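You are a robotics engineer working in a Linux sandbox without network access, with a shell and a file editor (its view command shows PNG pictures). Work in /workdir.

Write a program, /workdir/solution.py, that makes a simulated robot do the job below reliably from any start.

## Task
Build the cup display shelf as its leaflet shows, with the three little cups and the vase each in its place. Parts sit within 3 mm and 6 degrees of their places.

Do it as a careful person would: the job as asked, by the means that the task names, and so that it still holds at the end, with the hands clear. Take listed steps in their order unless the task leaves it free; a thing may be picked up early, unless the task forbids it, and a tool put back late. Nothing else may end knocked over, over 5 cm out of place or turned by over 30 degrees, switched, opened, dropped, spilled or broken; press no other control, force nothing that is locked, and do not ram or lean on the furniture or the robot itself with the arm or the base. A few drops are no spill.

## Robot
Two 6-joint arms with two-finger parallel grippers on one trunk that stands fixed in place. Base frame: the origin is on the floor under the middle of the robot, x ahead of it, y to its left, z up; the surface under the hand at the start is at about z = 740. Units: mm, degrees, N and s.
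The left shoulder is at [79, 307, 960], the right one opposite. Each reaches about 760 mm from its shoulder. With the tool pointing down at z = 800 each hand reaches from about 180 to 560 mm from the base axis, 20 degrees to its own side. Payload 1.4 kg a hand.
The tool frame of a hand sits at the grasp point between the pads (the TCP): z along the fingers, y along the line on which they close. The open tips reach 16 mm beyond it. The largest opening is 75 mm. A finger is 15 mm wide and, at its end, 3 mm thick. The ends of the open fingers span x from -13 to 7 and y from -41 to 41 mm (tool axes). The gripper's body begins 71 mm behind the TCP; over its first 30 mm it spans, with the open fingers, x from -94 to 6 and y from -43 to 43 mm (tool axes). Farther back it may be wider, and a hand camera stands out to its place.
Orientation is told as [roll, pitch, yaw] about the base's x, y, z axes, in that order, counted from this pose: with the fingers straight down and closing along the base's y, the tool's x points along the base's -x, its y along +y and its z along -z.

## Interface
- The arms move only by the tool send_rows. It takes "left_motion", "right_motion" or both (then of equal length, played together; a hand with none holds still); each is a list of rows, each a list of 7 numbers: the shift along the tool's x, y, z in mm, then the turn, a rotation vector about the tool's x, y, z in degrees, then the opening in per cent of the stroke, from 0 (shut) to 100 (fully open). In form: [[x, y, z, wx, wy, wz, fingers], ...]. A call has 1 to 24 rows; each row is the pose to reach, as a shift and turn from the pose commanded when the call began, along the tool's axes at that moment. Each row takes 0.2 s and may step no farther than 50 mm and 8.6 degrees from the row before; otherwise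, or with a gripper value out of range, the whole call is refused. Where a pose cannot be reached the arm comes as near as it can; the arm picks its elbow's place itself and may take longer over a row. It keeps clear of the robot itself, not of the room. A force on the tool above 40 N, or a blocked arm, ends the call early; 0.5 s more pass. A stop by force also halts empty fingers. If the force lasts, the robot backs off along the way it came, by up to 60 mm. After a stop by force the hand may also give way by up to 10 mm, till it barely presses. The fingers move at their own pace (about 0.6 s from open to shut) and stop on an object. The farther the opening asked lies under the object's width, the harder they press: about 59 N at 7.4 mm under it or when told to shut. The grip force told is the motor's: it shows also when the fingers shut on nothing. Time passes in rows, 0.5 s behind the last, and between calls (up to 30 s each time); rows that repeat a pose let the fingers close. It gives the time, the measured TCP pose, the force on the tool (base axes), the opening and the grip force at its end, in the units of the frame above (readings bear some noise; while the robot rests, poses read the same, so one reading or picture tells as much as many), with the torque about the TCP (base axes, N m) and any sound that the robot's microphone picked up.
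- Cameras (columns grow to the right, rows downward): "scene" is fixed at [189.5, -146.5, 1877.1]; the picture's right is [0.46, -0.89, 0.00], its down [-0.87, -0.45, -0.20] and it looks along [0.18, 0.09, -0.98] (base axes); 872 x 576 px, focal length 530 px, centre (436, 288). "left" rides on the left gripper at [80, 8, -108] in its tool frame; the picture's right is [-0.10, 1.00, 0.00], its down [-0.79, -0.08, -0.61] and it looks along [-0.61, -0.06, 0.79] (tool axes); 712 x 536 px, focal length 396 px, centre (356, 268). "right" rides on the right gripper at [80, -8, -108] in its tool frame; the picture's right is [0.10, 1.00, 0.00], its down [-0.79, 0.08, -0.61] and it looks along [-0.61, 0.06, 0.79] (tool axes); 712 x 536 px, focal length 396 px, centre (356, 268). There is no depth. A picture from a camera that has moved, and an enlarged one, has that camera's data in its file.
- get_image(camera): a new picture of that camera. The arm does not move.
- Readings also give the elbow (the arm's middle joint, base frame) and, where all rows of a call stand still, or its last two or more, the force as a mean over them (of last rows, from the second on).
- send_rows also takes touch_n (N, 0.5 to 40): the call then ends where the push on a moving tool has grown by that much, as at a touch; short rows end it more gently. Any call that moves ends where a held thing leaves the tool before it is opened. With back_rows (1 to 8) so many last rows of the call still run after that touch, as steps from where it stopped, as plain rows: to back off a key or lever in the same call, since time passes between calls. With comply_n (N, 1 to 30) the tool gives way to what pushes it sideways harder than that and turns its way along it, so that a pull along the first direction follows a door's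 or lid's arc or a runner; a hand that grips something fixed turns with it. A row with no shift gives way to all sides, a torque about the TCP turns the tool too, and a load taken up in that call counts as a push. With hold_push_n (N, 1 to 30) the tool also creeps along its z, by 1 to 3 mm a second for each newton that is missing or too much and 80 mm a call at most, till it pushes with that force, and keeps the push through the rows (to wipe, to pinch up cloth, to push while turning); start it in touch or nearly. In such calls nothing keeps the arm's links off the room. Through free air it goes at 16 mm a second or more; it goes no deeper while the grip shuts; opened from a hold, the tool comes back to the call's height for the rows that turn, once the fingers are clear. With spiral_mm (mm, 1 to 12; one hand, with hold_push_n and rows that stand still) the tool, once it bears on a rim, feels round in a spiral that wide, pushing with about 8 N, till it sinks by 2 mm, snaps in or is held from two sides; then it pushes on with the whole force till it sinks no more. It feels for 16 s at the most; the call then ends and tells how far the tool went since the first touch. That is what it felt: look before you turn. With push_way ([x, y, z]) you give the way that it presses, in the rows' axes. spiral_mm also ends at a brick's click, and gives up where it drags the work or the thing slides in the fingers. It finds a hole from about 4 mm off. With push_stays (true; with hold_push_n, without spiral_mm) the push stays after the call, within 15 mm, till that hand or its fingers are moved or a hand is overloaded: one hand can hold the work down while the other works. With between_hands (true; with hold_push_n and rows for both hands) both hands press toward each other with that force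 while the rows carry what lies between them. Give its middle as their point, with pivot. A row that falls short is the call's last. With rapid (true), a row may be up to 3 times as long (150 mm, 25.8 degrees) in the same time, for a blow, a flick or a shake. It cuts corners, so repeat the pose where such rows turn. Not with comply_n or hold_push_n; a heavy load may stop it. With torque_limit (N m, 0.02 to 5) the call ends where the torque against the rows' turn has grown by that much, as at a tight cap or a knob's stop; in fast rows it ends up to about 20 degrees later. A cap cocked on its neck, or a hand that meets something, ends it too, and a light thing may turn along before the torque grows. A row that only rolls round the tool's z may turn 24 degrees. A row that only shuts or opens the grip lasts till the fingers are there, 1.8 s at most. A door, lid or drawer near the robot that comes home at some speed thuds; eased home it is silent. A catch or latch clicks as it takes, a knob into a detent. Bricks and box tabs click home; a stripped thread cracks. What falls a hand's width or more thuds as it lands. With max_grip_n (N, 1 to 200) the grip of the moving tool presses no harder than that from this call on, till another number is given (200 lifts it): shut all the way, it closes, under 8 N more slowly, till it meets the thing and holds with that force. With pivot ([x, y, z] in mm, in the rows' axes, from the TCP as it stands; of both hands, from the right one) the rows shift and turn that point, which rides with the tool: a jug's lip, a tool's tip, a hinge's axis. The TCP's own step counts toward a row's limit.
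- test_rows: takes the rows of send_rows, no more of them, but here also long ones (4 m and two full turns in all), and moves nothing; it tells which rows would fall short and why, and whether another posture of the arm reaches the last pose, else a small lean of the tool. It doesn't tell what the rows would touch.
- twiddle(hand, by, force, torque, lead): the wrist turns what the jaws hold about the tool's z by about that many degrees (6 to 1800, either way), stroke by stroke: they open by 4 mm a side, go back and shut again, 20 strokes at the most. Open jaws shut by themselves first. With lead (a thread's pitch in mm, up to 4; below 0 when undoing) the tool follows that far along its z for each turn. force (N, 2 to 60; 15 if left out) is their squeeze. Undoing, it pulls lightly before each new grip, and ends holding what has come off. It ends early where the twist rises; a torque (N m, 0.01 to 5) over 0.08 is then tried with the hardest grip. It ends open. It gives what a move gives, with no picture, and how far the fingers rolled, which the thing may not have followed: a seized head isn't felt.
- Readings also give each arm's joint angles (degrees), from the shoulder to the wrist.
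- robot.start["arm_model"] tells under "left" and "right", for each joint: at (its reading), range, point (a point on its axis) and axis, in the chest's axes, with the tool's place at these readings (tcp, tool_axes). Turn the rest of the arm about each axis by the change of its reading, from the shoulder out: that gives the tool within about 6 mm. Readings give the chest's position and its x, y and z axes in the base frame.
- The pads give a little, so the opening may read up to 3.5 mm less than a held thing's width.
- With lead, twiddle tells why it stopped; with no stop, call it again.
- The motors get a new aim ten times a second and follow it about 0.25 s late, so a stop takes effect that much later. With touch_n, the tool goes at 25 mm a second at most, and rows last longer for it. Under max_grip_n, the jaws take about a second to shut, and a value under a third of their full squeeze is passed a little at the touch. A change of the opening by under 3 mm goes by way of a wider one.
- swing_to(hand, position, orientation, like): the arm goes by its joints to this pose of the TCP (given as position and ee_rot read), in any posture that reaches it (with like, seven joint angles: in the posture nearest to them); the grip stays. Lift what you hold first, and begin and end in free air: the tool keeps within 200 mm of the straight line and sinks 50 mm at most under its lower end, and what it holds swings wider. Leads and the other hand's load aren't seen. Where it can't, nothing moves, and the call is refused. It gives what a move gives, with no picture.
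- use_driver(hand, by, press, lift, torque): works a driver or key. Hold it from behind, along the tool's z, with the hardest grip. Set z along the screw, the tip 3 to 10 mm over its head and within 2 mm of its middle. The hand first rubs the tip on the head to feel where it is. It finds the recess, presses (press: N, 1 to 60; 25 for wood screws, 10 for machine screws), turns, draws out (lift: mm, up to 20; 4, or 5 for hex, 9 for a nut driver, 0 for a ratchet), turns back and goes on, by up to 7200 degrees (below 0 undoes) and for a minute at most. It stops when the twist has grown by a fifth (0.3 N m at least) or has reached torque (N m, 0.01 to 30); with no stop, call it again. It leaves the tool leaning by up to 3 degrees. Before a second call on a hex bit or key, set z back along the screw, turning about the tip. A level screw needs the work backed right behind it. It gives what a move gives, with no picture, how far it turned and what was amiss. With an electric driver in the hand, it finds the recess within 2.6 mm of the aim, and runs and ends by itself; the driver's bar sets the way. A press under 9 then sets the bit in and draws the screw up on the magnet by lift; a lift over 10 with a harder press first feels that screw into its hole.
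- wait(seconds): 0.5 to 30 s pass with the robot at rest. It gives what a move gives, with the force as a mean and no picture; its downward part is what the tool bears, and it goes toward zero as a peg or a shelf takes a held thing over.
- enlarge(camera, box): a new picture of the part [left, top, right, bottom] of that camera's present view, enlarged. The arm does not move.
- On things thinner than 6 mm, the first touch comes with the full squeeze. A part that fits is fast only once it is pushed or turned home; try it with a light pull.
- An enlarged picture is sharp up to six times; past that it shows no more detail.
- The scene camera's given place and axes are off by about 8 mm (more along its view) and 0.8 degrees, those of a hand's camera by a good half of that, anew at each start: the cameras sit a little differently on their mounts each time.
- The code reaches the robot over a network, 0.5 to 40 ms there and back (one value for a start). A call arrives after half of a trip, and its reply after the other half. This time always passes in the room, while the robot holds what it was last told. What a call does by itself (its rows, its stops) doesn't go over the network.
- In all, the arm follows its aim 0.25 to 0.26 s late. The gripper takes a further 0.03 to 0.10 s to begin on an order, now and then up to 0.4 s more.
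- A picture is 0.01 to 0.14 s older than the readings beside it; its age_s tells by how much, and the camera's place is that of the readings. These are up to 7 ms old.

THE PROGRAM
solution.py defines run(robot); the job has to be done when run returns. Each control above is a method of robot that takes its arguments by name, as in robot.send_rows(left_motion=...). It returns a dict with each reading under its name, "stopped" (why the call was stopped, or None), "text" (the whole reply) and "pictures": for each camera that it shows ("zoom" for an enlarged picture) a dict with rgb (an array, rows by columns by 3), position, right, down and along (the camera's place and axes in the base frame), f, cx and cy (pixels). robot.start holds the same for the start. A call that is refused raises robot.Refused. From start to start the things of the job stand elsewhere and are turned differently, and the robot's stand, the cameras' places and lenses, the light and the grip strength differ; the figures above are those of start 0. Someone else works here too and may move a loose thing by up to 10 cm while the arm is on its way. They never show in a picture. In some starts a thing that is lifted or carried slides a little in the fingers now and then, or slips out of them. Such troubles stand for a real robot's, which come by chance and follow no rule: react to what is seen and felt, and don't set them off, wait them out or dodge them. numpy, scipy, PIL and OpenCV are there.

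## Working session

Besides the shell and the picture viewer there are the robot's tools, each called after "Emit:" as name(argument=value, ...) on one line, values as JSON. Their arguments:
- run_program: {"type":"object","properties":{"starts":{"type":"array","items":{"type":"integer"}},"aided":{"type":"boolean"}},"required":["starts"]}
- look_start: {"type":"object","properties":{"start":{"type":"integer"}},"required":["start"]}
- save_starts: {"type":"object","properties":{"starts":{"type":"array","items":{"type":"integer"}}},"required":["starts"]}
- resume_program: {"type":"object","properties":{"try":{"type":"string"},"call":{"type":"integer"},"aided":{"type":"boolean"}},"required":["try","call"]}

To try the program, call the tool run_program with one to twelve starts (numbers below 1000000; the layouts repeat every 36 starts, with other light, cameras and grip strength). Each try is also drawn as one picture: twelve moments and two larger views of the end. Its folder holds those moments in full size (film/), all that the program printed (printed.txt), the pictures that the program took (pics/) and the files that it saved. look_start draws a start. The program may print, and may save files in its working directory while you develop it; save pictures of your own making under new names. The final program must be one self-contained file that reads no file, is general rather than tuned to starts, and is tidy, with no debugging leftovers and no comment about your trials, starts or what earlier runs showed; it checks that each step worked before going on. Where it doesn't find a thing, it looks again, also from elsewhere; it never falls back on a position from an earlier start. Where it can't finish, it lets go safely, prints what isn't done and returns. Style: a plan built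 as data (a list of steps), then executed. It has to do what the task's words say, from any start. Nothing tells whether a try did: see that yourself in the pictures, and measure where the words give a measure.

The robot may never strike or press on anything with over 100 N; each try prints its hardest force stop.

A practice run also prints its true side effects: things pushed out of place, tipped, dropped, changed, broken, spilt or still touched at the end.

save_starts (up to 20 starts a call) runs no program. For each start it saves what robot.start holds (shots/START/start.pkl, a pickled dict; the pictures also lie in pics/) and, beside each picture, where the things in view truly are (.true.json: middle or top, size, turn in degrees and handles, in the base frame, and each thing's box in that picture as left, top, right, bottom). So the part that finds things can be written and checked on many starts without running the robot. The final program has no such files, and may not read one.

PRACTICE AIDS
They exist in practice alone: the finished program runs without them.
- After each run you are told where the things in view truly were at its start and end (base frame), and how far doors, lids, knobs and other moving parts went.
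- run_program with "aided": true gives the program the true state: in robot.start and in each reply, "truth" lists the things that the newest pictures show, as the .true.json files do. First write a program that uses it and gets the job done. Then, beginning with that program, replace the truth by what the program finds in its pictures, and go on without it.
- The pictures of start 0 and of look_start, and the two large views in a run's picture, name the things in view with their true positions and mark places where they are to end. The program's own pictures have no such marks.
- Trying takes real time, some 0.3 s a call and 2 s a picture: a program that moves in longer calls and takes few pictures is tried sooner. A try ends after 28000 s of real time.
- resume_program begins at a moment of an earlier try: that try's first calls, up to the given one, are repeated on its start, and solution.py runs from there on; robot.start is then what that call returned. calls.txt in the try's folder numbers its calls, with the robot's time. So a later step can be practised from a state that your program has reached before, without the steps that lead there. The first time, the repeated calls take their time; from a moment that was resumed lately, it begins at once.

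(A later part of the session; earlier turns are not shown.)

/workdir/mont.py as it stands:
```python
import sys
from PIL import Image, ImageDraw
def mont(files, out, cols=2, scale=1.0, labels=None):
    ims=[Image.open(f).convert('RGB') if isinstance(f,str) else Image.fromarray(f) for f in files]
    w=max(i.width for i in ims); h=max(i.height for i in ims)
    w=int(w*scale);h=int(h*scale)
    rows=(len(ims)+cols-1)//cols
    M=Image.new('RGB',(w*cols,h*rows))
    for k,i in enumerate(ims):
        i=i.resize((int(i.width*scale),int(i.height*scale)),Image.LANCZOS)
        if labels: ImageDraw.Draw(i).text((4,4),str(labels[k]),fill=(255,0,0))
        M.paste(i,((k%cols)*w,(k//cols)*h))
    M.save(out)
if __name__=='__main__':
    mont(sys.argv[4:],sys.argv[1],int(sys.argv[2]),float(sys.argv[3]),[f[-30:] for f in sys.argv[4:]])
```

View /workdir/m.png

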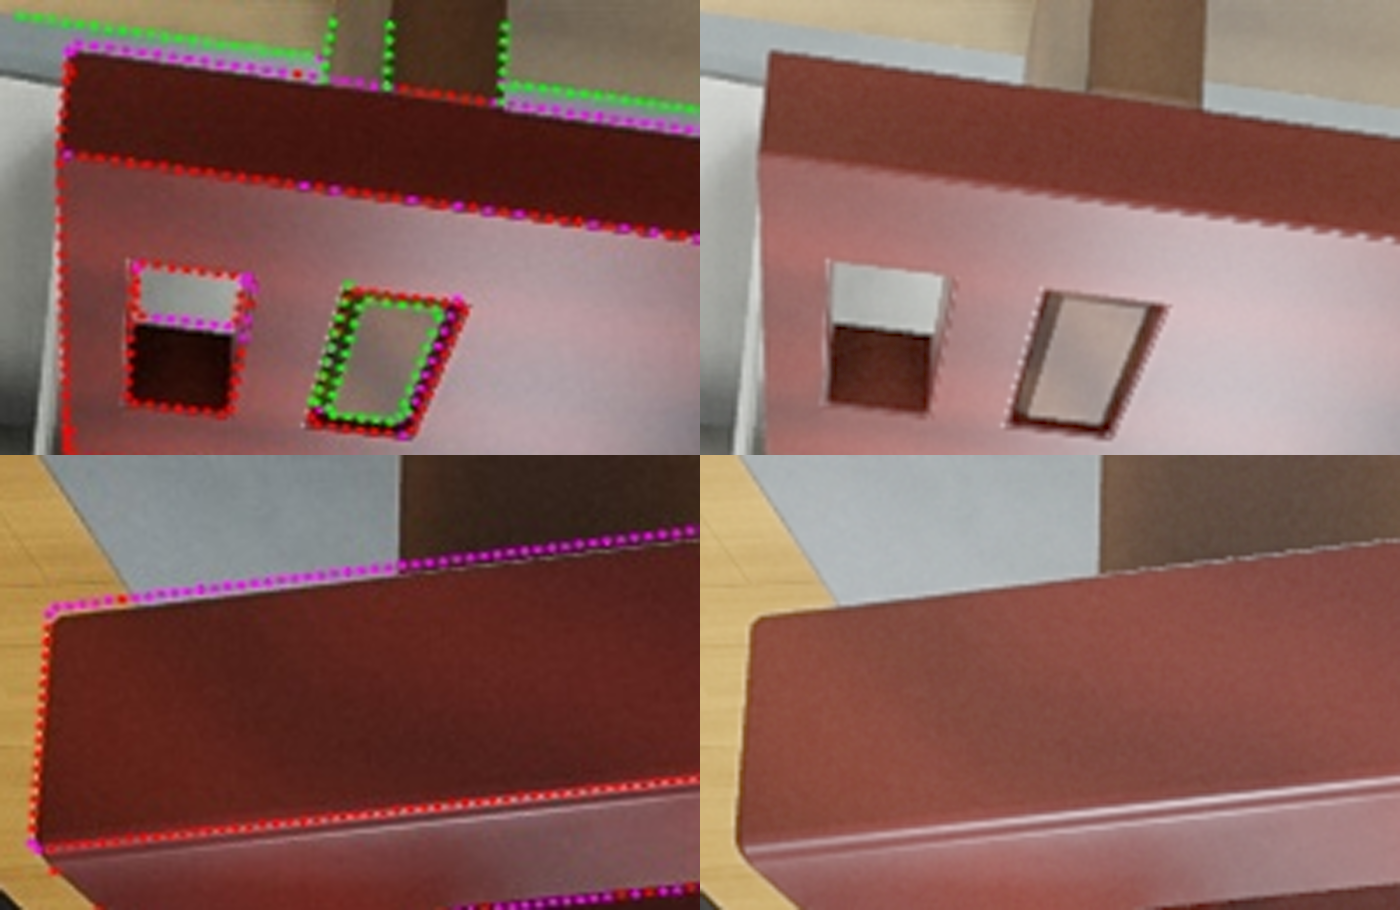

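```bash
cd /workdir && cat dev.py | head -60; for s in 4 5 7 0; do echo "--- $s"; grep -E "TRANSFER|SETBACK|LOST|=====.*(think|green|four)" runs/015_start$s/log.txt | sed -E 's/^\[ *[0-9]+ (c[0-9]+) t[0-9]+\]/\1/; s/ +/ /g' | uniq | cut -c1-130 | grep -v "short\|tall"; done; tail -32 runs/015_start0/log.txt | grep -v " end " | cut -c1-160 | tail -12
```

```text
"""offline helpers"""
import core as c, numpy as np, cv2, json, pickle, glob
from mont import mont
np.set_printoptions(precision=2,suppress=True,linewidth=220)
NAMES={'shelf plinth':'plinth','short upright':'short upright','tall upright':'tall upright','four-slot board':'four-slot board','three-slot board':'three-slot board','long top board':'top board','end crest':'crest','thimble cup':'cup','little vase':'vase','slotted parts holder':'holder'}
SH=dict(c.KIT)
def truth(n):
    out={}
    for cam in ('scene','left','right'):
        for t in json.load(open(f'/workdir/shots/{n}/pics/000_{cam}.true.json'))['things']:
            if t['name'] in NAMES:
                s=SH[NAMES[t['name']]]; z=756 if isinstance(s,c.Upright) else 740+s.tenon
                out[t['name'],tuple(t['centre'])]=(NAMES[t['name']],c.shift(*t['centre'][:2],z)@c.turn(c.Z,t['yaw']))
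    P=[p for p in out.values() if p[0]!='holder']
    U=[T for s,T in P if s=='tall upright']; R=U[0].copy(); R[:3,3]=np.mean([T[:3,3] for T in U],0)
    S=np.mean([T[:3,3] for s,T in P if s=='short upright'],0)
    if (c.inv(R)@[*S,1])[1]>0: R=R@c.HALF_TURN
    return P+[('holder',R@c.shift(50,-40,-16))]
def overlay(view,m=c):
    img=view.picture.rgb.copy(); C=view.camera()[0]
    for p in view.world.parts:
        if not p.found: continue
        s=view.sight([p]); T=m.inv(C)@p.pose; pts,w,_=s.samples(T)
        if not len(pts): continue
        uv,n,_=s.project(T,pts,w); o,st=view.picture.nearest_edge(uv,n,2.)
        col=(0,255,0) if p.last_fit is not None and p.last_fit.good else (255,0,0)
        for u,a,b in zip(uv,o,st): cv2.circle(img,(int(u[0]*16),int(u[1]*16)),10,col if abs(a)<1.2 and b>.3 else (255,0,255),-1,cv2.LINE_AA,4)
    return img
def load(f):
    u=pickle.Unpickler(open(f,'rb')); u.persistent_load=lambda k: None if k=='ROBOT' else getattr(c,k); return u.load()
def pic(run,n):
    d=pickle.load(open(f'{run}/looks/{n:03d}.cam','rb')); d['rgb']=np.ascontiguousarray(cv2.imread(f'{run}/looks/{n:03d}.png')[...,::-1]); return d
def view_of(run,n):
    w,h=load(f'{run}/looks/{n:03d}.pkl'); return c.View(w,pic(run,n),h)
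def fake(hands):
    r={}
    for h in hands:
        T=c.tool_pose(h.side,h.q)@c.inv(c.DOWN)
        r[h.name+'_position']=T[:3,3]; r[h.name+'_ee_rot']=c.Rotation.from_matrix(T[:3,:3]).as_euler('xyz',degrees=True); r[h.name+'_grip_width']=h.width
    return r
def short(w,p): return p.name.replace(' upright', '').replace('-slot board', '').replace(' board', '') + str(w.parts.index(p))
def compare(w,n):
    T=truth(n); out=[]
    for p in w.parts:
        if p.support: continue
        if not p.found: out.append('MISSING '+short(w,p)); continue
        cand=[t for s,t in T if s==p.name]
        if not cand: out.append(short(w,p)+'?'); continue
        e=min((c.between(t,p.pose) for t in cand),key=lambda e:c.length(e[:2]))
        t=min(cand,key=lambda t:c.length((t-p.pose)[:2,3]))
        yaw=e[5] if p is w.plinth or p is w.holder else (e[5]+90)%180-90
        out.append('%s(%.0f %.0f %.1f%s)'%(short(w,p),*(p.pose-t)[:3,3],'' if p.shape.profile is not None else ' %.1fd'%yaw))
    return out
--- 4
c23 ===== think snapshot at call 23
c115 ===== green cup snapshot at call 115
c115 SETBACK green cup no way to grip it
--- 5
c23 ===== think snapshot at call 23
c122 ===== green cup snapshot at call 122
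c122 TRANSFER cup15 right w45 depth 30 tilt 20>20 [ 573. -151. 740.] -> [489. 10. 762.] GOAL q [ 14. 58. -24. -58. 1. -4.] [ 34. 5
c148 TRANSFER vase5 right w22 depth 30 tilt 40>40 [ 636. -239. 740.] -> [430. 108. 762.] GOAL q [ 6. 48. -9. -81. -6. -10.] [ 40. 
c180 ===== four-slot board snapshot at call 180
c180 SETBACK four-slot board no way to grip it
--- 7
c22 ===== think snapshot at call 22
c22 TRANSFER four2 right w12 depth 20 tilt 30>30 [590. -18. 740.] -> [ 482. -400. 740.] station q [ 24. 64. -30. -60. -11. -23.] [
c145 ===== green cup snapshot at call 145
c145 SETBACK green cup no way to grip it
--- 0
c22 ===== think snapshot at call 22
c22 TRANSFER four2 right w34 depth 20 tilt 30>30 [586. -50. 740.] -> [ 506. -400. 740.] station q [ 20. 65. -32. -58. -11. -19.] [
c131 ===== green cup snapshot at call 131
c131 TRANSFER cup14 left w45 depth 30 tilt 30>30 [ 275. -249. 740.] -> [466. -69. 762.] GOAL q [-67. 64. -34. -64. -5. 2.] [-44. 5
c156 TRANSFER vase5 right w22 depth 30 tilt 20>20 [ 518. -455. 740.] -> [ 278. -280. 740.] station q [-18. 50. -19. -48. -0. 1.] [
c183 TRANSFER vase5 left w22 depth 30 tilt 40>40 [ 278. -280. 740.] -> [ 446. -182. 762.] GOAL q [-67. 59. -30. -71. -8. -0.] [-49
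c189 SETBACK vase it does not lie as it did
c189 TRANSFER vase5 right w22 depth 30 tilt 20>20 [ 310. -373. 740.] -> [ 445. -182. 762.] GOAL q [-16. 7. 48. -70. 5. 14.] [ 14. 
c225 SETBACK vase it has not stayed where it was put
c300 SETBACK vase it is not to be seen
c378 SETBACK vase it is not to be seen
c453 SETBACK vase it is not to be seen
c456 look 146 left 5 good !four2(0.32 n220 s7.4 d0.0) LOST:cup15[ 597 -480 740] !cup16(0.46 n28 s0.2 d0.0)
c458 look 147 left 3 good !plinth0(0.00 n285 s0.0 d0.0) LOST:four2[ 506 -402 740] !three3(0.04 n95 s0.1 d0.0) !top4(0.10 n247 s0.9
  File "solution.py", line 1566, in send
    reply = self.robot.send_rows(**{self.hand.name + '_motion': rows.tolist()}, **options)
  File "solution.py", line 2001, in f
    try: rep = getattr(s.r, n)(**k)
               ~~~~~~~~~~~~~~~^^^^^
           ~~~~~~~~~~~~^^
Refused: row 1 steps farther than a row can; nothing moved
```

```bash
cd /workdir && grep -E "look|REPLY|REFUSED|SETBACK|jaws" runs/015_start0/log.txt | sed -E 's/^\[ *[0-9]+ (c[0-9]+) t[0-9]+\]/\1/; s/ +/ /g' | awk -F'[c ]' '$2>=205 && $2<=232 || $2>=452' | cut -c1-200;  tail -60 runs/015_start0/log.txt | grep -E "travel" | tail -4 | cut -c1-200; python mont.py m.png 3 0.7 runs/015_start0/looks/{064,066,068}.jpg
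```

```text
c208 look 58 right 4 good
c213 look 59 right 4 good
c215 look 60 right 4 good
c216 jaws 42 w42.2 N 0.0
c218 look 61 right 10 good
c220 look 62 right 12 good !vase5(0.80 n88 s0.8 d0.1)
c222 look 63 right 11 good !vase5(0.85 n34 s1.2 d0.1)
c225 look 64 right 8 good !four2(0.85 n48 s0.3 d0.0) !vase5(0.77 n93 s1.0 d0.1)
c225 SETBACK vase it has not stayed where it was put
c227 look 65 right 12 good !cup14(0.85 n40 s0.5 d0.0)
c229 look 66 right 8 good
c232 look 67 right 10 good
c453 look 145 left 4 good
c453 SETBACK vase it is not to be seen
c456 look 146 left 5 good !four2(0.32 n220 s7.4 d0.0) LOST:cup15[ 597 -480 740] !cup16(0.46 n28 s0.2 d0.0)
c457 REPLY send_rows None left hand out of reach, approached as far as the arm can: row 3 (row 3: the arm can't take that pose from this posture; short by 3.0 mm and 4.0 degrees)
c458 look 147 left 3 good !plinth0(0.00 n285 s0.0 d0.0) LOST:four2[ 506 -402 740] !three3(0.04 n95 s0.1 d0.0) !top4(0.10 n247 s0.9 d0.0) tall6(0.79 n159 s4.8 d19.0) !short9(0.16 n119 s3.2 d0.0) short1
c459 REPLY send_rows None left hand out of reach, approached as far as the arm can: row 10 (row 10: joint 6 at its end (1 is at the shoulder); short by 6.0 mm and 9.0 degrees)
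c460 REPLY send_rows None left hand out of reach, approached as far as the arm can: row 15 (row 15: joint 4 at its end (1 is at the shoulder); short by 38.0 mm and 3.0 degrees)
c461 REPLY send_rows None left hand out of reach, approached as far as the arm can: row 1 (row 1: joint 4 at its end (1 is at the shoulder); short by 31.0 mm and 3.0 degrees)
c464 look 148 right 10 good +four2[ 506 -402 740] tall6(0.79 n160 s4.2 d20.2) !cup14(0.05 n40 s0.1 d1.0)
c465 REFUSED send_rows row 1 steps farther than a row can; nothing moved
 self.look_at(target, far, used)
 File "solution.py", line 1720, in look_at
    self.arms[hand].travel(PARKED * (hand.side, 1, 1, 1, 1, 1))
  File "solution.py", line 1607, in travel
```

View /workdir/m.png

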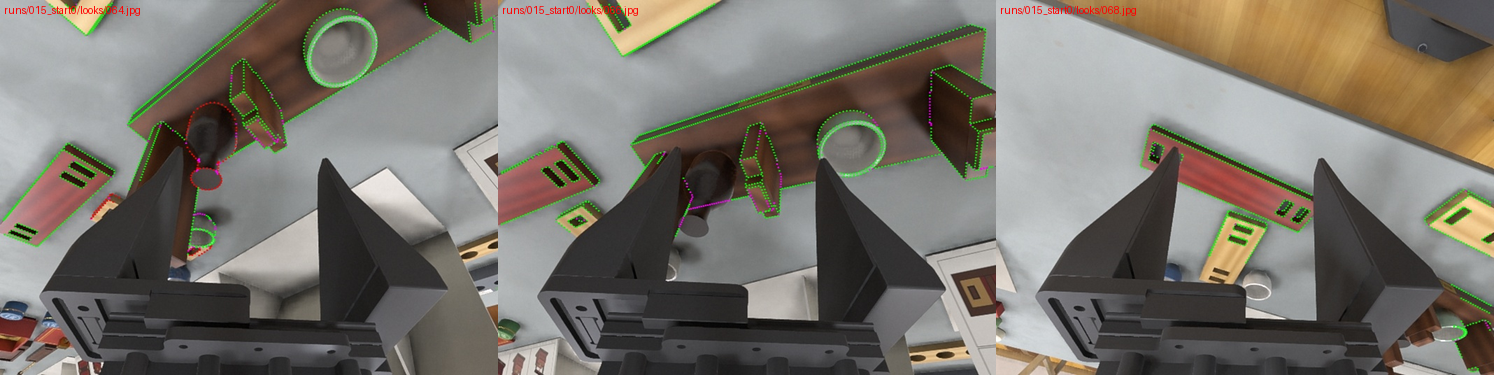

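```bash
cd /workdir && wc -l src/*.py && cat src/a_*.py src/b_*.py
```

```text
  149 src/a_geom.py
  283 src/b_shapes.py
  238 src/c_vision.py
   73 src/d_belief.py
  469 src/e_world.py
  320 src/f_plan.py
  109 src/g_arm.py
  336 src/h_job.py
 1977 total
"""Builds the cup display shelf of the leaflet with a two-armed robot.

Every part is known by its shape.  A Kalman filter holds the poses of the parts together with the
errors of the arms and cameras, and is fed by fitting the parts' edges to pictures.  The leaflet is
a list of steps; for each part a grasp and a free path are planned, the part is carried to its
place and eased home, and the result is looked at before the next part is fetched.

Units: mm and degrees.  Poses are 4 x 4 matrices in the robot's base frame.
"""
import contextlib
import copy
import itertools

import cv2
import numpy as np
from scipy.sparse.csgraph import shortest_path
from scipy.spatial import ConvexHull
from scipy.spatial.transform import Rotation

cv2.setNumThreads(1)

TABLE = 740.0
DEG = np.pi / 180
X, Y, Z = 0, 1, 2


# ---------------------------------------------------------------- poses

def shift(x, y, z):
    T = np.tile(np.eye(4), np.broadcast(x, y, z).shape + (1, 1))
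    T[..., 0, 3], T[..., 1, 3], T[..., 2, 3] = x, y, z
    return T


def turn(axis, angle):
    c, s = np.cos(np.multiply(angle, DEG)), np.sin(np.multiply(angle, DEG))
    T = np.tile(np.eye(4), c.shape + (1, 1))
    i, j = (axis + 1) % 3, (axis + 2) % 3
    T[..., i, i], T[..., i, j], T[..., j, i], T[..., j, j] = c, -s, s, c
    return T


def inv(T):
    out = np.zeros_like(T)
    out[..., :3, :3] = np.swapaxes(T[..., :3, :3], -1, -2)
    out[..., :3, 3:] = -out[..., :3, :3] @ T[..., :3, 3:]
    out[..., 3, 3] = 1
    return out


def motion(v):
    """The pose change of a shift and a rotation vector."""
    T = shift(*v[:3])
    T[:3, :3] = Rotation.from_rotvec(np.array(v[3:], float) * DEG).as_matrix()
    return T


def between(A, B):
    """The shift and rotation vector that lead from pose A to pose B, in A's axes."""
    D = inv(A) @ B
    return np.concatenate([D[..., :3, 3], Rotation.from_matrix(D[..., :3, :3]).as_rotvec() / DEG], -1)


def adjoint(T):
    """Turns a small motion told in the frame T into the same motion told in T's parent frame."""
    A = np.zeros((6, 6))
    A[:3, :3] = A[3:, 3:] = T[:3, :3]
    A[:3, 3:] = np.cross(T[:3, 3], T[:3, :3].T).T * DEG
    return A


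def moved(T, points):
    return points @ np.swapaxes(T[..., :3, :3], -1, -2) + T[..., None, :3, 3]


def length(v):
    return np.sqrt((v * v).sum(-1))


def unit(v):
    return v / np.maximum(length(v), 1e-9)[..., None]


def grid(*axes):
    return np.array(list(itertools.product(*axes)), float)


def thinned(points, spacing):
    return points[np.unique(np.floor(points / spacing), axis=0, return_index=True)[1]]


def ring(radius, z, count):
    a = np.arange(count) * 2 * np.pi / count
    return np.c_[radius * np.cos(a), radius * np.sin(a), np.full(count, z)]


# ---------------------------------------------------------------- the arms' kinematics

SIDES = {'left': 1, 'right': -1}
DOWN = np.diag([-1.0, 1, -1, 1])
LINKS = [shift(0, 0, 0), shift(20, 0, 0), shift(0, 0, 264), shift(245, 0, 60), shift(0, 0, -74), shift(0, 0, 0)]
AXES = [Z, Y, Y, Y, X, Z]
FLANGE = shift(-44, 0, -166.3) @ DOWN
LOWEST = np.array([-120, -88, -88, -178, -88, -118.0])
HIGHEST = np.array([120, 118, 85, -2, 88, 118.0])


def frames(side, q):
    """The frames of the six joints and of the tool at the joint angles q."""
    T, out = shift(60, 300 * side, 960), []
    for j in range(6):
        T = T @ LINKS[j] @ turn(AXES[j], q[..., j])
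        out.append(T)
    return out + [T @ FLANGE]


def tool_pose(side, q):
    return frames(side, q)[-1]


def joint_angles(side, T):
    """The joint angles for tool poses; NaN where the arm is too short."""
    wrist = (T @ inv(FLANGE))[..., :3, 3] - [60, 300 * side, 960]
    swing = np.arctan2(wrist[..., 1], wrist[..., 0]) / DEG
    R = turn(Z, -swing) @ T @ DOWN
    pitch = np.arctan2(R[..., 0, 2], R[..., 2, 2])
    pitch = np.where(pitch > 2.0, pitch - 2 * np.pi, pitch)
    lean = -np.arcsin(np.clip(R[..., 1, 2], -1, 1))
    roll = np.arctan2(R[..., 1, 0], R[..., 1, 1])
    r = length(wrist[..., :2]) - 20 + 74 * np.sin(pitch)
    z = wrist[..., 2] + 74 * np.cos(pitch)
    span, upper, fore = np.hypot(r, z), 264, np.hypot(245, 60)
    with np.errstate(invalid='ignore'):
        shoulder = np.arctan2(r, z) - np.arccos((upper ** 2 + span ** 2 - fore ** 2) / (2 * upper * span))
        elbow = np.arccos((span ** 2 - upper ** 2 - fore ** 2) / (2 * upper * fore)) - np.arctan2(245, 60)
    return np.stack([swing * DEG, shoulder, elbow, pitch - shoulder - elbow, lean, roll], -1) / DEG


def jacobian(side, q):
    """The tool's motion, in its own axes, for one degree of each joint."""
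    *joints, tool = frames(side, q)
    return np.array([adjoint(inv(tool) @ F)[:, 3 + axis] for F, axis in zip(joints, AXES)]).T


def room_to_limits(q):
    """How many degrees the joint nearest to its limit has left; negative if out of reach."""
    room = np.minimum(q - LOWEST, HIGHEST - q)
    room[..., 2] = np.minimum(room[..., 2], q[..., 2] + 66)
    return np.nan_to_num(room.min(-1), nan=-99)


# ---------------------------------------------------------------- shapes

class Solid:
    """The convex hull of some points."""

    def __init__(self, points):
        hull = ConvexHull(points)
        self.corners = np.asarray(points, float)[hull.vertices]
        self.planes = np.unique(hull.equations.round(5), axis=0)
        self.centre = (self.corners.min(0) + self.corners.max(0)) / 2
        self.half = self.corners.max(0) - self.centre
        self.radius = length(self.corners - self.centre).max()
        self.struts = np.unique(np.sort(np.concatenate([hull.simplices[:, :2], hull.simplices[:, 1:],
                                                        hull.simplices[:, ::2]])), axis=0)
        self.struts = hull.points[self.struts]

    def box_distance(self, points):
        beyond = np.abs(points - self.centre) - self.half
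        return length(beyond.clip(0)) + beyond.max(-1).clip(max=0)

    def distance(self, points):
        """How far the points lie outside, at least; negative inside."""
        return np.maximum((points @ self.planes[:, :3].T + self.planes[:, 3]).max(-1), self.box_distance(points))

    def wire(self, spacing):
        """Points along the edges."""
        points = np.concatenate([np.linspace(a, b, int(length(b - a) / spacing) + 2) for a, b in self.struts])
        return np.r_[self.corners, thinned(points, spacing)]

    def blocks(self, eye, points, grow):
        """Whether the solid, grown by so much, lies between the eye and each point."""
        start = self.planes[:, :3] @ eye + self.planes[:, 3] - grow
        slope = (points - eye) @ self.planes[:, :3].T
        t = -start / np.where(slope == 0, 1e-9, slope)
        return np.where(slope < 0, t, 0).max(1) < np.where(slope >= 0, t, 1).min(1).clip(max=1)


def box(xs, ys, zs):
    return Solid(grid(xs, ys, zs))


def loop(points):
    return np.stack([points, np.roll(points, -1, 0)], 1)


def rectangle(x, half_x, half_y, z):
    return loop(np.array([(x - half_x, -half_y, z), (x + half_x, -half_y, z),
                          (x + half_x, half_y, z), (x - half_x, half_y, z)], float))


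HALF_TURN = turn(Z, 180)
SLOT = (6.4, 13.4)
TENON = 11.0
PLATE_GRIPS = [(0, X, 12), (0, Y, 56), (6, Y, 56), (-6, Y, 56)]


class Shape:
    """A part's form.  Its origin lies in the middle of the face that it rests on when in place.

    solids: convex pieces; edges: straight edges that show in pictures; skin: points on its surface;
    twins: the turns that leave it looking the same; grips: (point, closing axis, width);
    usual: the share of its edges that a picture shows at least; wobble: how far its height and its
    two tilts may be off when it stands on the table; feet: the points that have to meet its support.
    """
    profile, squeeze, tenon, usual, wobble = None, 55.0, 0.0, 0.7, (0.1, 0.1, 0.1)
    feet = grid([0], (-13, 13), [-TENON])

    def finish(self, colour, solids, edges, twins, grips):
        self.colour, self.solids, self.twins, self.grips = colour, solids, np.array(twins), grips
        self.edges = np.concatenate(edges) if edges else np.zeros((0, 2, 3))
        self.corners = np.concatenate([s.corners for s in solids])
        low, high = self.corners.min(0), self.corners.max(0)
        self.centre, self.size, self.top = (low + high) / 2, high - low, high[2]
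        self.radius = length(self.corners - self.centre).max()
        points = grid(*[np.linspace(a, b, int((b - a) / 3) + 2) for a, b in zip(low + 0.2, high - 0.2)])
        points = points[np.abs(self.distance(points) + 0.5) < 0.6]
        self.hull = Solid(self.corners)
        self.skin = np.r_[thinned(points, 9), self.hull.corners]
        self.core = self.centre + 0.75 * (self.skin - self.centre)

    def distance(self, points):
        return np.min([s.distance(points) for s in self.solids], 0)

    def swivel(self, pose):
        """The turn on the table that moves its outline by a few millimetres; 0 if no turn shows."""
        return 0 if self.profile is not None and abs(pose[2, 2]) > 0.9 else 250 / self.radius

    def on_table(self, T):
        """The part so turned, resting on the table above the origin."""
        middle = moved(T, self.centre[None])[0]
        return shift(-middle[0], -middle[1], TABLE - moved(T, self.corners)[:, 2].min()) @ T

    def rests(self, fallen):
        """The ways in which it may rest on the table: as laid out, or also after a fall."""
        return [self.on_table(T) for T in [np.eye(4)] + (self.falls if fallen else [])]


class Slab(Shape):
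    """A board with slots along its middle line."""
    wobble, falls = (0.03, 0.02, 0.01), []

    def __init__(self, colour, size, slots, foot=0.0, bevel=0.0):
        x, y, h = size[0] / 2, size[1] / 2, size[2]
        self.slots = slots
        bounds = [-x] + [s + d for s in slots for d in (-SLOT[0], SLOT[0])] + [x]
        solids = [box((-x, x), (side * SLOT[1], side * y), (0, h)) for side in (-1, 1)]
        solids += [box(ends, (-y, y), (0, h)) for ends in zip(bounds[::2], bounds[1::2])]
        top, bottom = rectangle(0, x - bevel, y - bevel, h), rectangle(0, x - bevel, y - bevel, foot)
        edges = [top, bottom, np.stack([top[:, 0], bottom[:, 0]], 1)]
        edges += [rectangle(s, *SLOT, z) for s in slots for z in ([h] if foot else [h, 0])]
        self.finish(colour, solids, edges, [np.eye(4)], [])


class Board(Slab):
    """A shelf board: gripped across its width, or lengthwise with a finger in a slot."""
    usual = 0.8

    def __init__(self, colour, long, slots):
        super().__init__(colour, (long, 56, 12), slots)
        over = shift(0, 0, 12) @ turn(X, 180)
        self.twins = np.array([np.eye(4), HALF_TURN, over, over @ HALF_TURN])
        self.feet = grid((-0.4 * long, 0.4 * long), [0], [0])
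        self.grips = [((x, 0, 12), Y, 56) for x in (0, -20, 20, -40, 40, -60, 60)]
        starts = [-long / 2] + [s + SLOT[0] for s in slots]
        ends = [s - SLOT[0] for s in slots] + [long / 2]
        self.grips += [(((a + b) / 2, 0, 12), X, b - a) for a in starts for b in ends if 5 < b - a < 69]


def tenon_shape(root, tip):
    """The solid and the edges of a tenon that reaches from one height to another."""
    base, rim = rectangle(0, 6, 13, root), rectangle(0, 6, 13, tip - 1.4 * np.sign(tip - root))
    end = rectangle(0, 4.5, 11.5, tip)
    solid = Solid(np.r_[base[:, 0], rim[:, 0], end[:, 0]])
    return solid, [rim, end, np.stack([base[:, 0], rim[:, 0]], 1), base[::2]]


def plate_edges(outline):
    """The edges of a plate 12 mm thick with this open outline of (y, z) points."""
    front, back = [np.c_[np.full(len(outline), x), outline] for x in (-5.8, 5.8)]
    return [loop(front)[:-1], loop(back)[:-1], np.stack([front, back], 1)[1:-1]]


class Upright(Shape):
    tenon, falls = TENON, [turn(Y, 90), turn(X, 90)]

    def __init__(self, high):
        self.high = high
        solids, edges = [box((-6, 6), (-28, 28), (0, high))], []
        for root, tip in ((0, -TENON), (high, high + TENON)):
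            solid, lines = tenon_shape(root, tip)
            solids, edges = solids + [solid], edges + lines
        for s in (-1, 1):
            edges += plate_edges([(13 * s, 0.1), (27.85 * s, 0.1), (27.85 * s, high - 0.1), (13 * s, high - 0.1)])
        over = shift(0, 0, high) @ turn(X, 180)
        heights = sorted({10, 25, high / 2, high - 25, high - 10})
        grips = [((x, 0, z), axis, width) for z in heights for x, axis, width in PLATE_GRIPS]
        self.finish('brown', solids, edges, [np.eye(4), HALF_TURN, over, over @ HALF_TURN], grips)


class Crest(Shape):
    tenon, usual, wobble, falls = TENON, 0.72, (0.5, 0.5, 5), [turn(Y, 90)]

    def __init__(self):
        half = [(13, 0.5), (27.9, 0.5), (27.9, 11.7), (20, 21.7)]
        outline = half + [(0, 30)] + [(-y, z) for y, z in half[::-1]]
        solid, edges = tenon_shape(0, -TENON)
        body = Solid([(x, y, z) for x in (-6, 6) for y, z in outline])
        grips = [((x, 0, 15 if axis == X else 8), axis, width) for x, axis, width in PLATE_GRIPS]
        self.finish('brown', [body, solid], edges + plate_edges(outline), [np.eye(4), HALF_TURN], grips)


class Vessel(Shape):
    """A turned cup or vase; pieces are runs of (radius, height), each of them convex."""
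    squeeze, feet = 20.0, np.zeros((1, 3))

    def __init__(self, colour, usual, pieces, rims, grips, falls):
        self.usual, self.falls = usual, [turn(Y, angle) for angle in falls]
        self.profile = np.concatenate([loop(np.array(p, float))[:-1] for p in pieces])
        self.rims = rims
        solids = [Solid(np.concatenate([ring(r, z, 16) for r, z in p])) for p in pieces]
        self.finish(colour, solids, [], turn(Z, np.arange(0, 360, 15)), [((0, 0, z), Y, w) for z, w in grips])

    def outline(self, eye):
        """The rims and the outline as seen from the eye, as short straight edges."""
        edges = [loop(ring(r, z, 28)) for r, z in self.rims]
        away, bearing = np.hypot(eye[0], eye[1]) + 1e-6, np.arctan2(eye[1], eye[0])
        (r0, z0), (r1, z1) = self.profile[:, 0].T, self.profile[:, 1].T
        graze = (r0 + (r1 - r0) / (z1 - z0) * (eye[2] - z0)) / away
        spread = np.arccos(graze.clip(-1, 1))
        for side in (-1, 1):
            a = bearing + side * spread
            for i in range(len(a)):
                if abs(graze[i]) < 1:
                    edges.append([[(r * np.cos(a[i]), r * np.sin(a[i]), z) for r, z in self.profile[i]]])
                start = a[i - 1] if i else bearing
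                arc = np.linspace(start, a[i], int(abs(a[i] - start) / 0.25) + 2)
                edges.append(loop(np.c_[r0[i] * np.cos(arc), r0[i] * np.sin(arc), z0[i] + 0 * arc])[:-1])
        return np.concatenate(edges)


PLINTH = Slab('brown', (280, 88, 22), (-115, 20, 115), foot=3.0, bevel=0.3)
SHORT, TALL, CREST = Upright(55), Upright(122), Crest()
FOUR_SLOT = Board('yellow', 165, (-67.5, -42.5, 42.5, 67.5))
THREE_SLOT = Board('yellow', 150, (-60, 0, 60))
TOP_BOARD = Board('red', 219, (-95.5, -72.5, 72.5, 95.5))
CUP = Vessel('glaze', 0.63, [[(14.8, 0), (14.8, 2.8)], [(14.8, 2.8), (22.4, 12.4), (23, 32)]],
             rims=[(23, 32), (20.5, 32)], grips=[(22, 45)], falls=[88, 180])
VASE = Vessel('black', 0.54, [[(15.3, 0), (20.6, 12.9), (20.6, 39.5), (7.6, 60.7)], [(7.6, 60.7), (7.7, 76.8)],
                              [(7.7, 76.8), (11, 82)]], rims=[(11, 82)], grips=[(71, 22), (30, 41)], falls=[90])

HOLDER_SLOTS = {(x, y): None for x in (-75, -25, 25, 75) for y in (-40, 40)}
HOLDER_SLOTS.update({(-75, -40): SHORT, (-25, -40): SHORT, (25, 40): SHORT, (75, 40): SHORT,
                     (-75, 40): TALL, (-25, 40): TALL})
PLATFORM = box((-67, 167), (-437, 437), (775, 853))
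POLE = box((-50, 50), (-50, 50), (850, 1900))
HOLDER = Slab('pale', (200, 150, 16), (), bevel=0.1)
HOLDER.edges = np.concatenate([HOLDER.edges] + [rectangle(x, 7, 14, 16) + (0, y, 0) for x, y in HOLDER_SLOTS])


# ---------------------------------------------------------------- the gripper, in the tool's frame

def finger_piece(*levels):
    """A piece of the +y finger from (z, near x, far x, inner y, outer y) levels; y counts from the pad."""
    return np.array([(x, y, z) for z, near, far, inner, outer in levels for x in (near, far) for y in (inner, outer)])


FINGER = [finger_piece((16, 2, -8, 0, 2.5), (13, 4, -11, 0, 3), (-11, 4, -31, 0.5, 7.6)),
          finger_piece((-11, 4, -31, 0.5, 7.6), (-30, 4, -49, 1.8, 15.8), (-47, 4, -70, 1.8, 23.2)),
          finger_piece((-47, 4, -74, 1.8, 23.2), (-57, 6, -98, 1.8, 23), (-66, 6.5, -98, 1.8, 23))]
FINGER_SOLIDS = {1: [Solid(p) for p in FINGER], -1: [Solid(p * (1, -1, 1)) for p in FINGER]}
FINGER_EDGES = np.array([[(4.04, 2.48, 14.69), (3.49, 7.53, -10.72)], [(3.49, 7.53, -10.72), (3.38, 23.16, -47.56)],
                         [(3.38, 23.16, -47.56), (6.5, 22.77, -62.54)], [(1.55, -0.04, 16), (-7.15, -0.12, 15.69)],
                         [(-7.15, -0.12, 15.69), (-19.73, -0.11, 1.58)], [(-19.73, -0.11, 1.58), (-47.63, 1.82, -29.3)]])
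PALM = box((-98, 7), (-50, 50), (-88, -59))
SLIDER = box((-98, 7), (-23, 23), (-70, -57))
PAD = np.array([-3.0, 0, 8])
MOUNTS = {'left': motion([79.6, 7.9, -108.5, -28.44, -31.38, 91.75]),
          'right': motion([79.3, -7.8, -108.5, -30.58, -27.72, 81.06])}


def gripper_solids(width):
    fingers = [(solid, shift(0, side * width / 2, 0)) for side in (1, -1) for solid in FINGER_SOLIDS[side]]
    return fingers + [(PALM, np.eye(4))] + [(SLIDER, shift(0, side * width / 2, 0)) for side in (1, -1)]


FINGER_WIRE = np.concatenate([s.wire(step) for s, step in zip(FINGER_SOLIDS[1] + [SLIDER], (3, 5, 8, 12))])
PALM_WIRE = PALM.wire(12)


def gripper_points(width):
    finger = FINGER_WIRE + (0, width / 2, 0)
    return np.r_[finger, finger * (1, -1, 1), PALM_WIRE]


class Fingers:
    """The outline of the fingers, which tells where a hand's camera sits."""
    profile, solids = None, []

    def __init__(self, width):
        edges = FINGER_EDGES + (0, width / 2, 0)
        self.edges = np.r_[edges, edges * (1, -1, 1)]


def balls(start, end, radius, count):
    return np.c_[np.linspace(start, end, count), np.full(count, radius)]


ARM_BALLS = {0: balls((10, 0, -40), (20, 0, 0), 55, 2),
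             1: np.r_[balls((0, 0, 50), (0, 0, 215), 42, 5), [(0, 0, 264, 55)]],
             2: np.r_[[(30, 0, 45, 56)], balls((75, 0, 60), (215, 0, 60), 38, 5)],
             3: np.array([(0, 0, 0, 46), (35, 0, -30, 36), (60, 0, -74, 44)], float),
             6: np.r_[balls((-44, 0, -105), (-44, 0, -180), 35, 4), balls((-5, 0, -122), (67, 0, -122), 9, 7),
                      [(88, 0, -119, 24), (-78, 0, -102, 26)]]}


def arm_balls(side, q):
    """Balls that cover an arm above its palm: centre and radius."""
    F = frames(side, q)
    centres = np.concatenate([moved(F[j], b[:, :3]) for j, b in ARM_BALLS.items()], -2)
    radii = np.concatenate([b[:, 3] for b in ARM_BALLS.values()])
    return np.concatenate([centres, np.broadcast_to(radii[:, None], centres.shape[:-1] + (1,))], -1)
```

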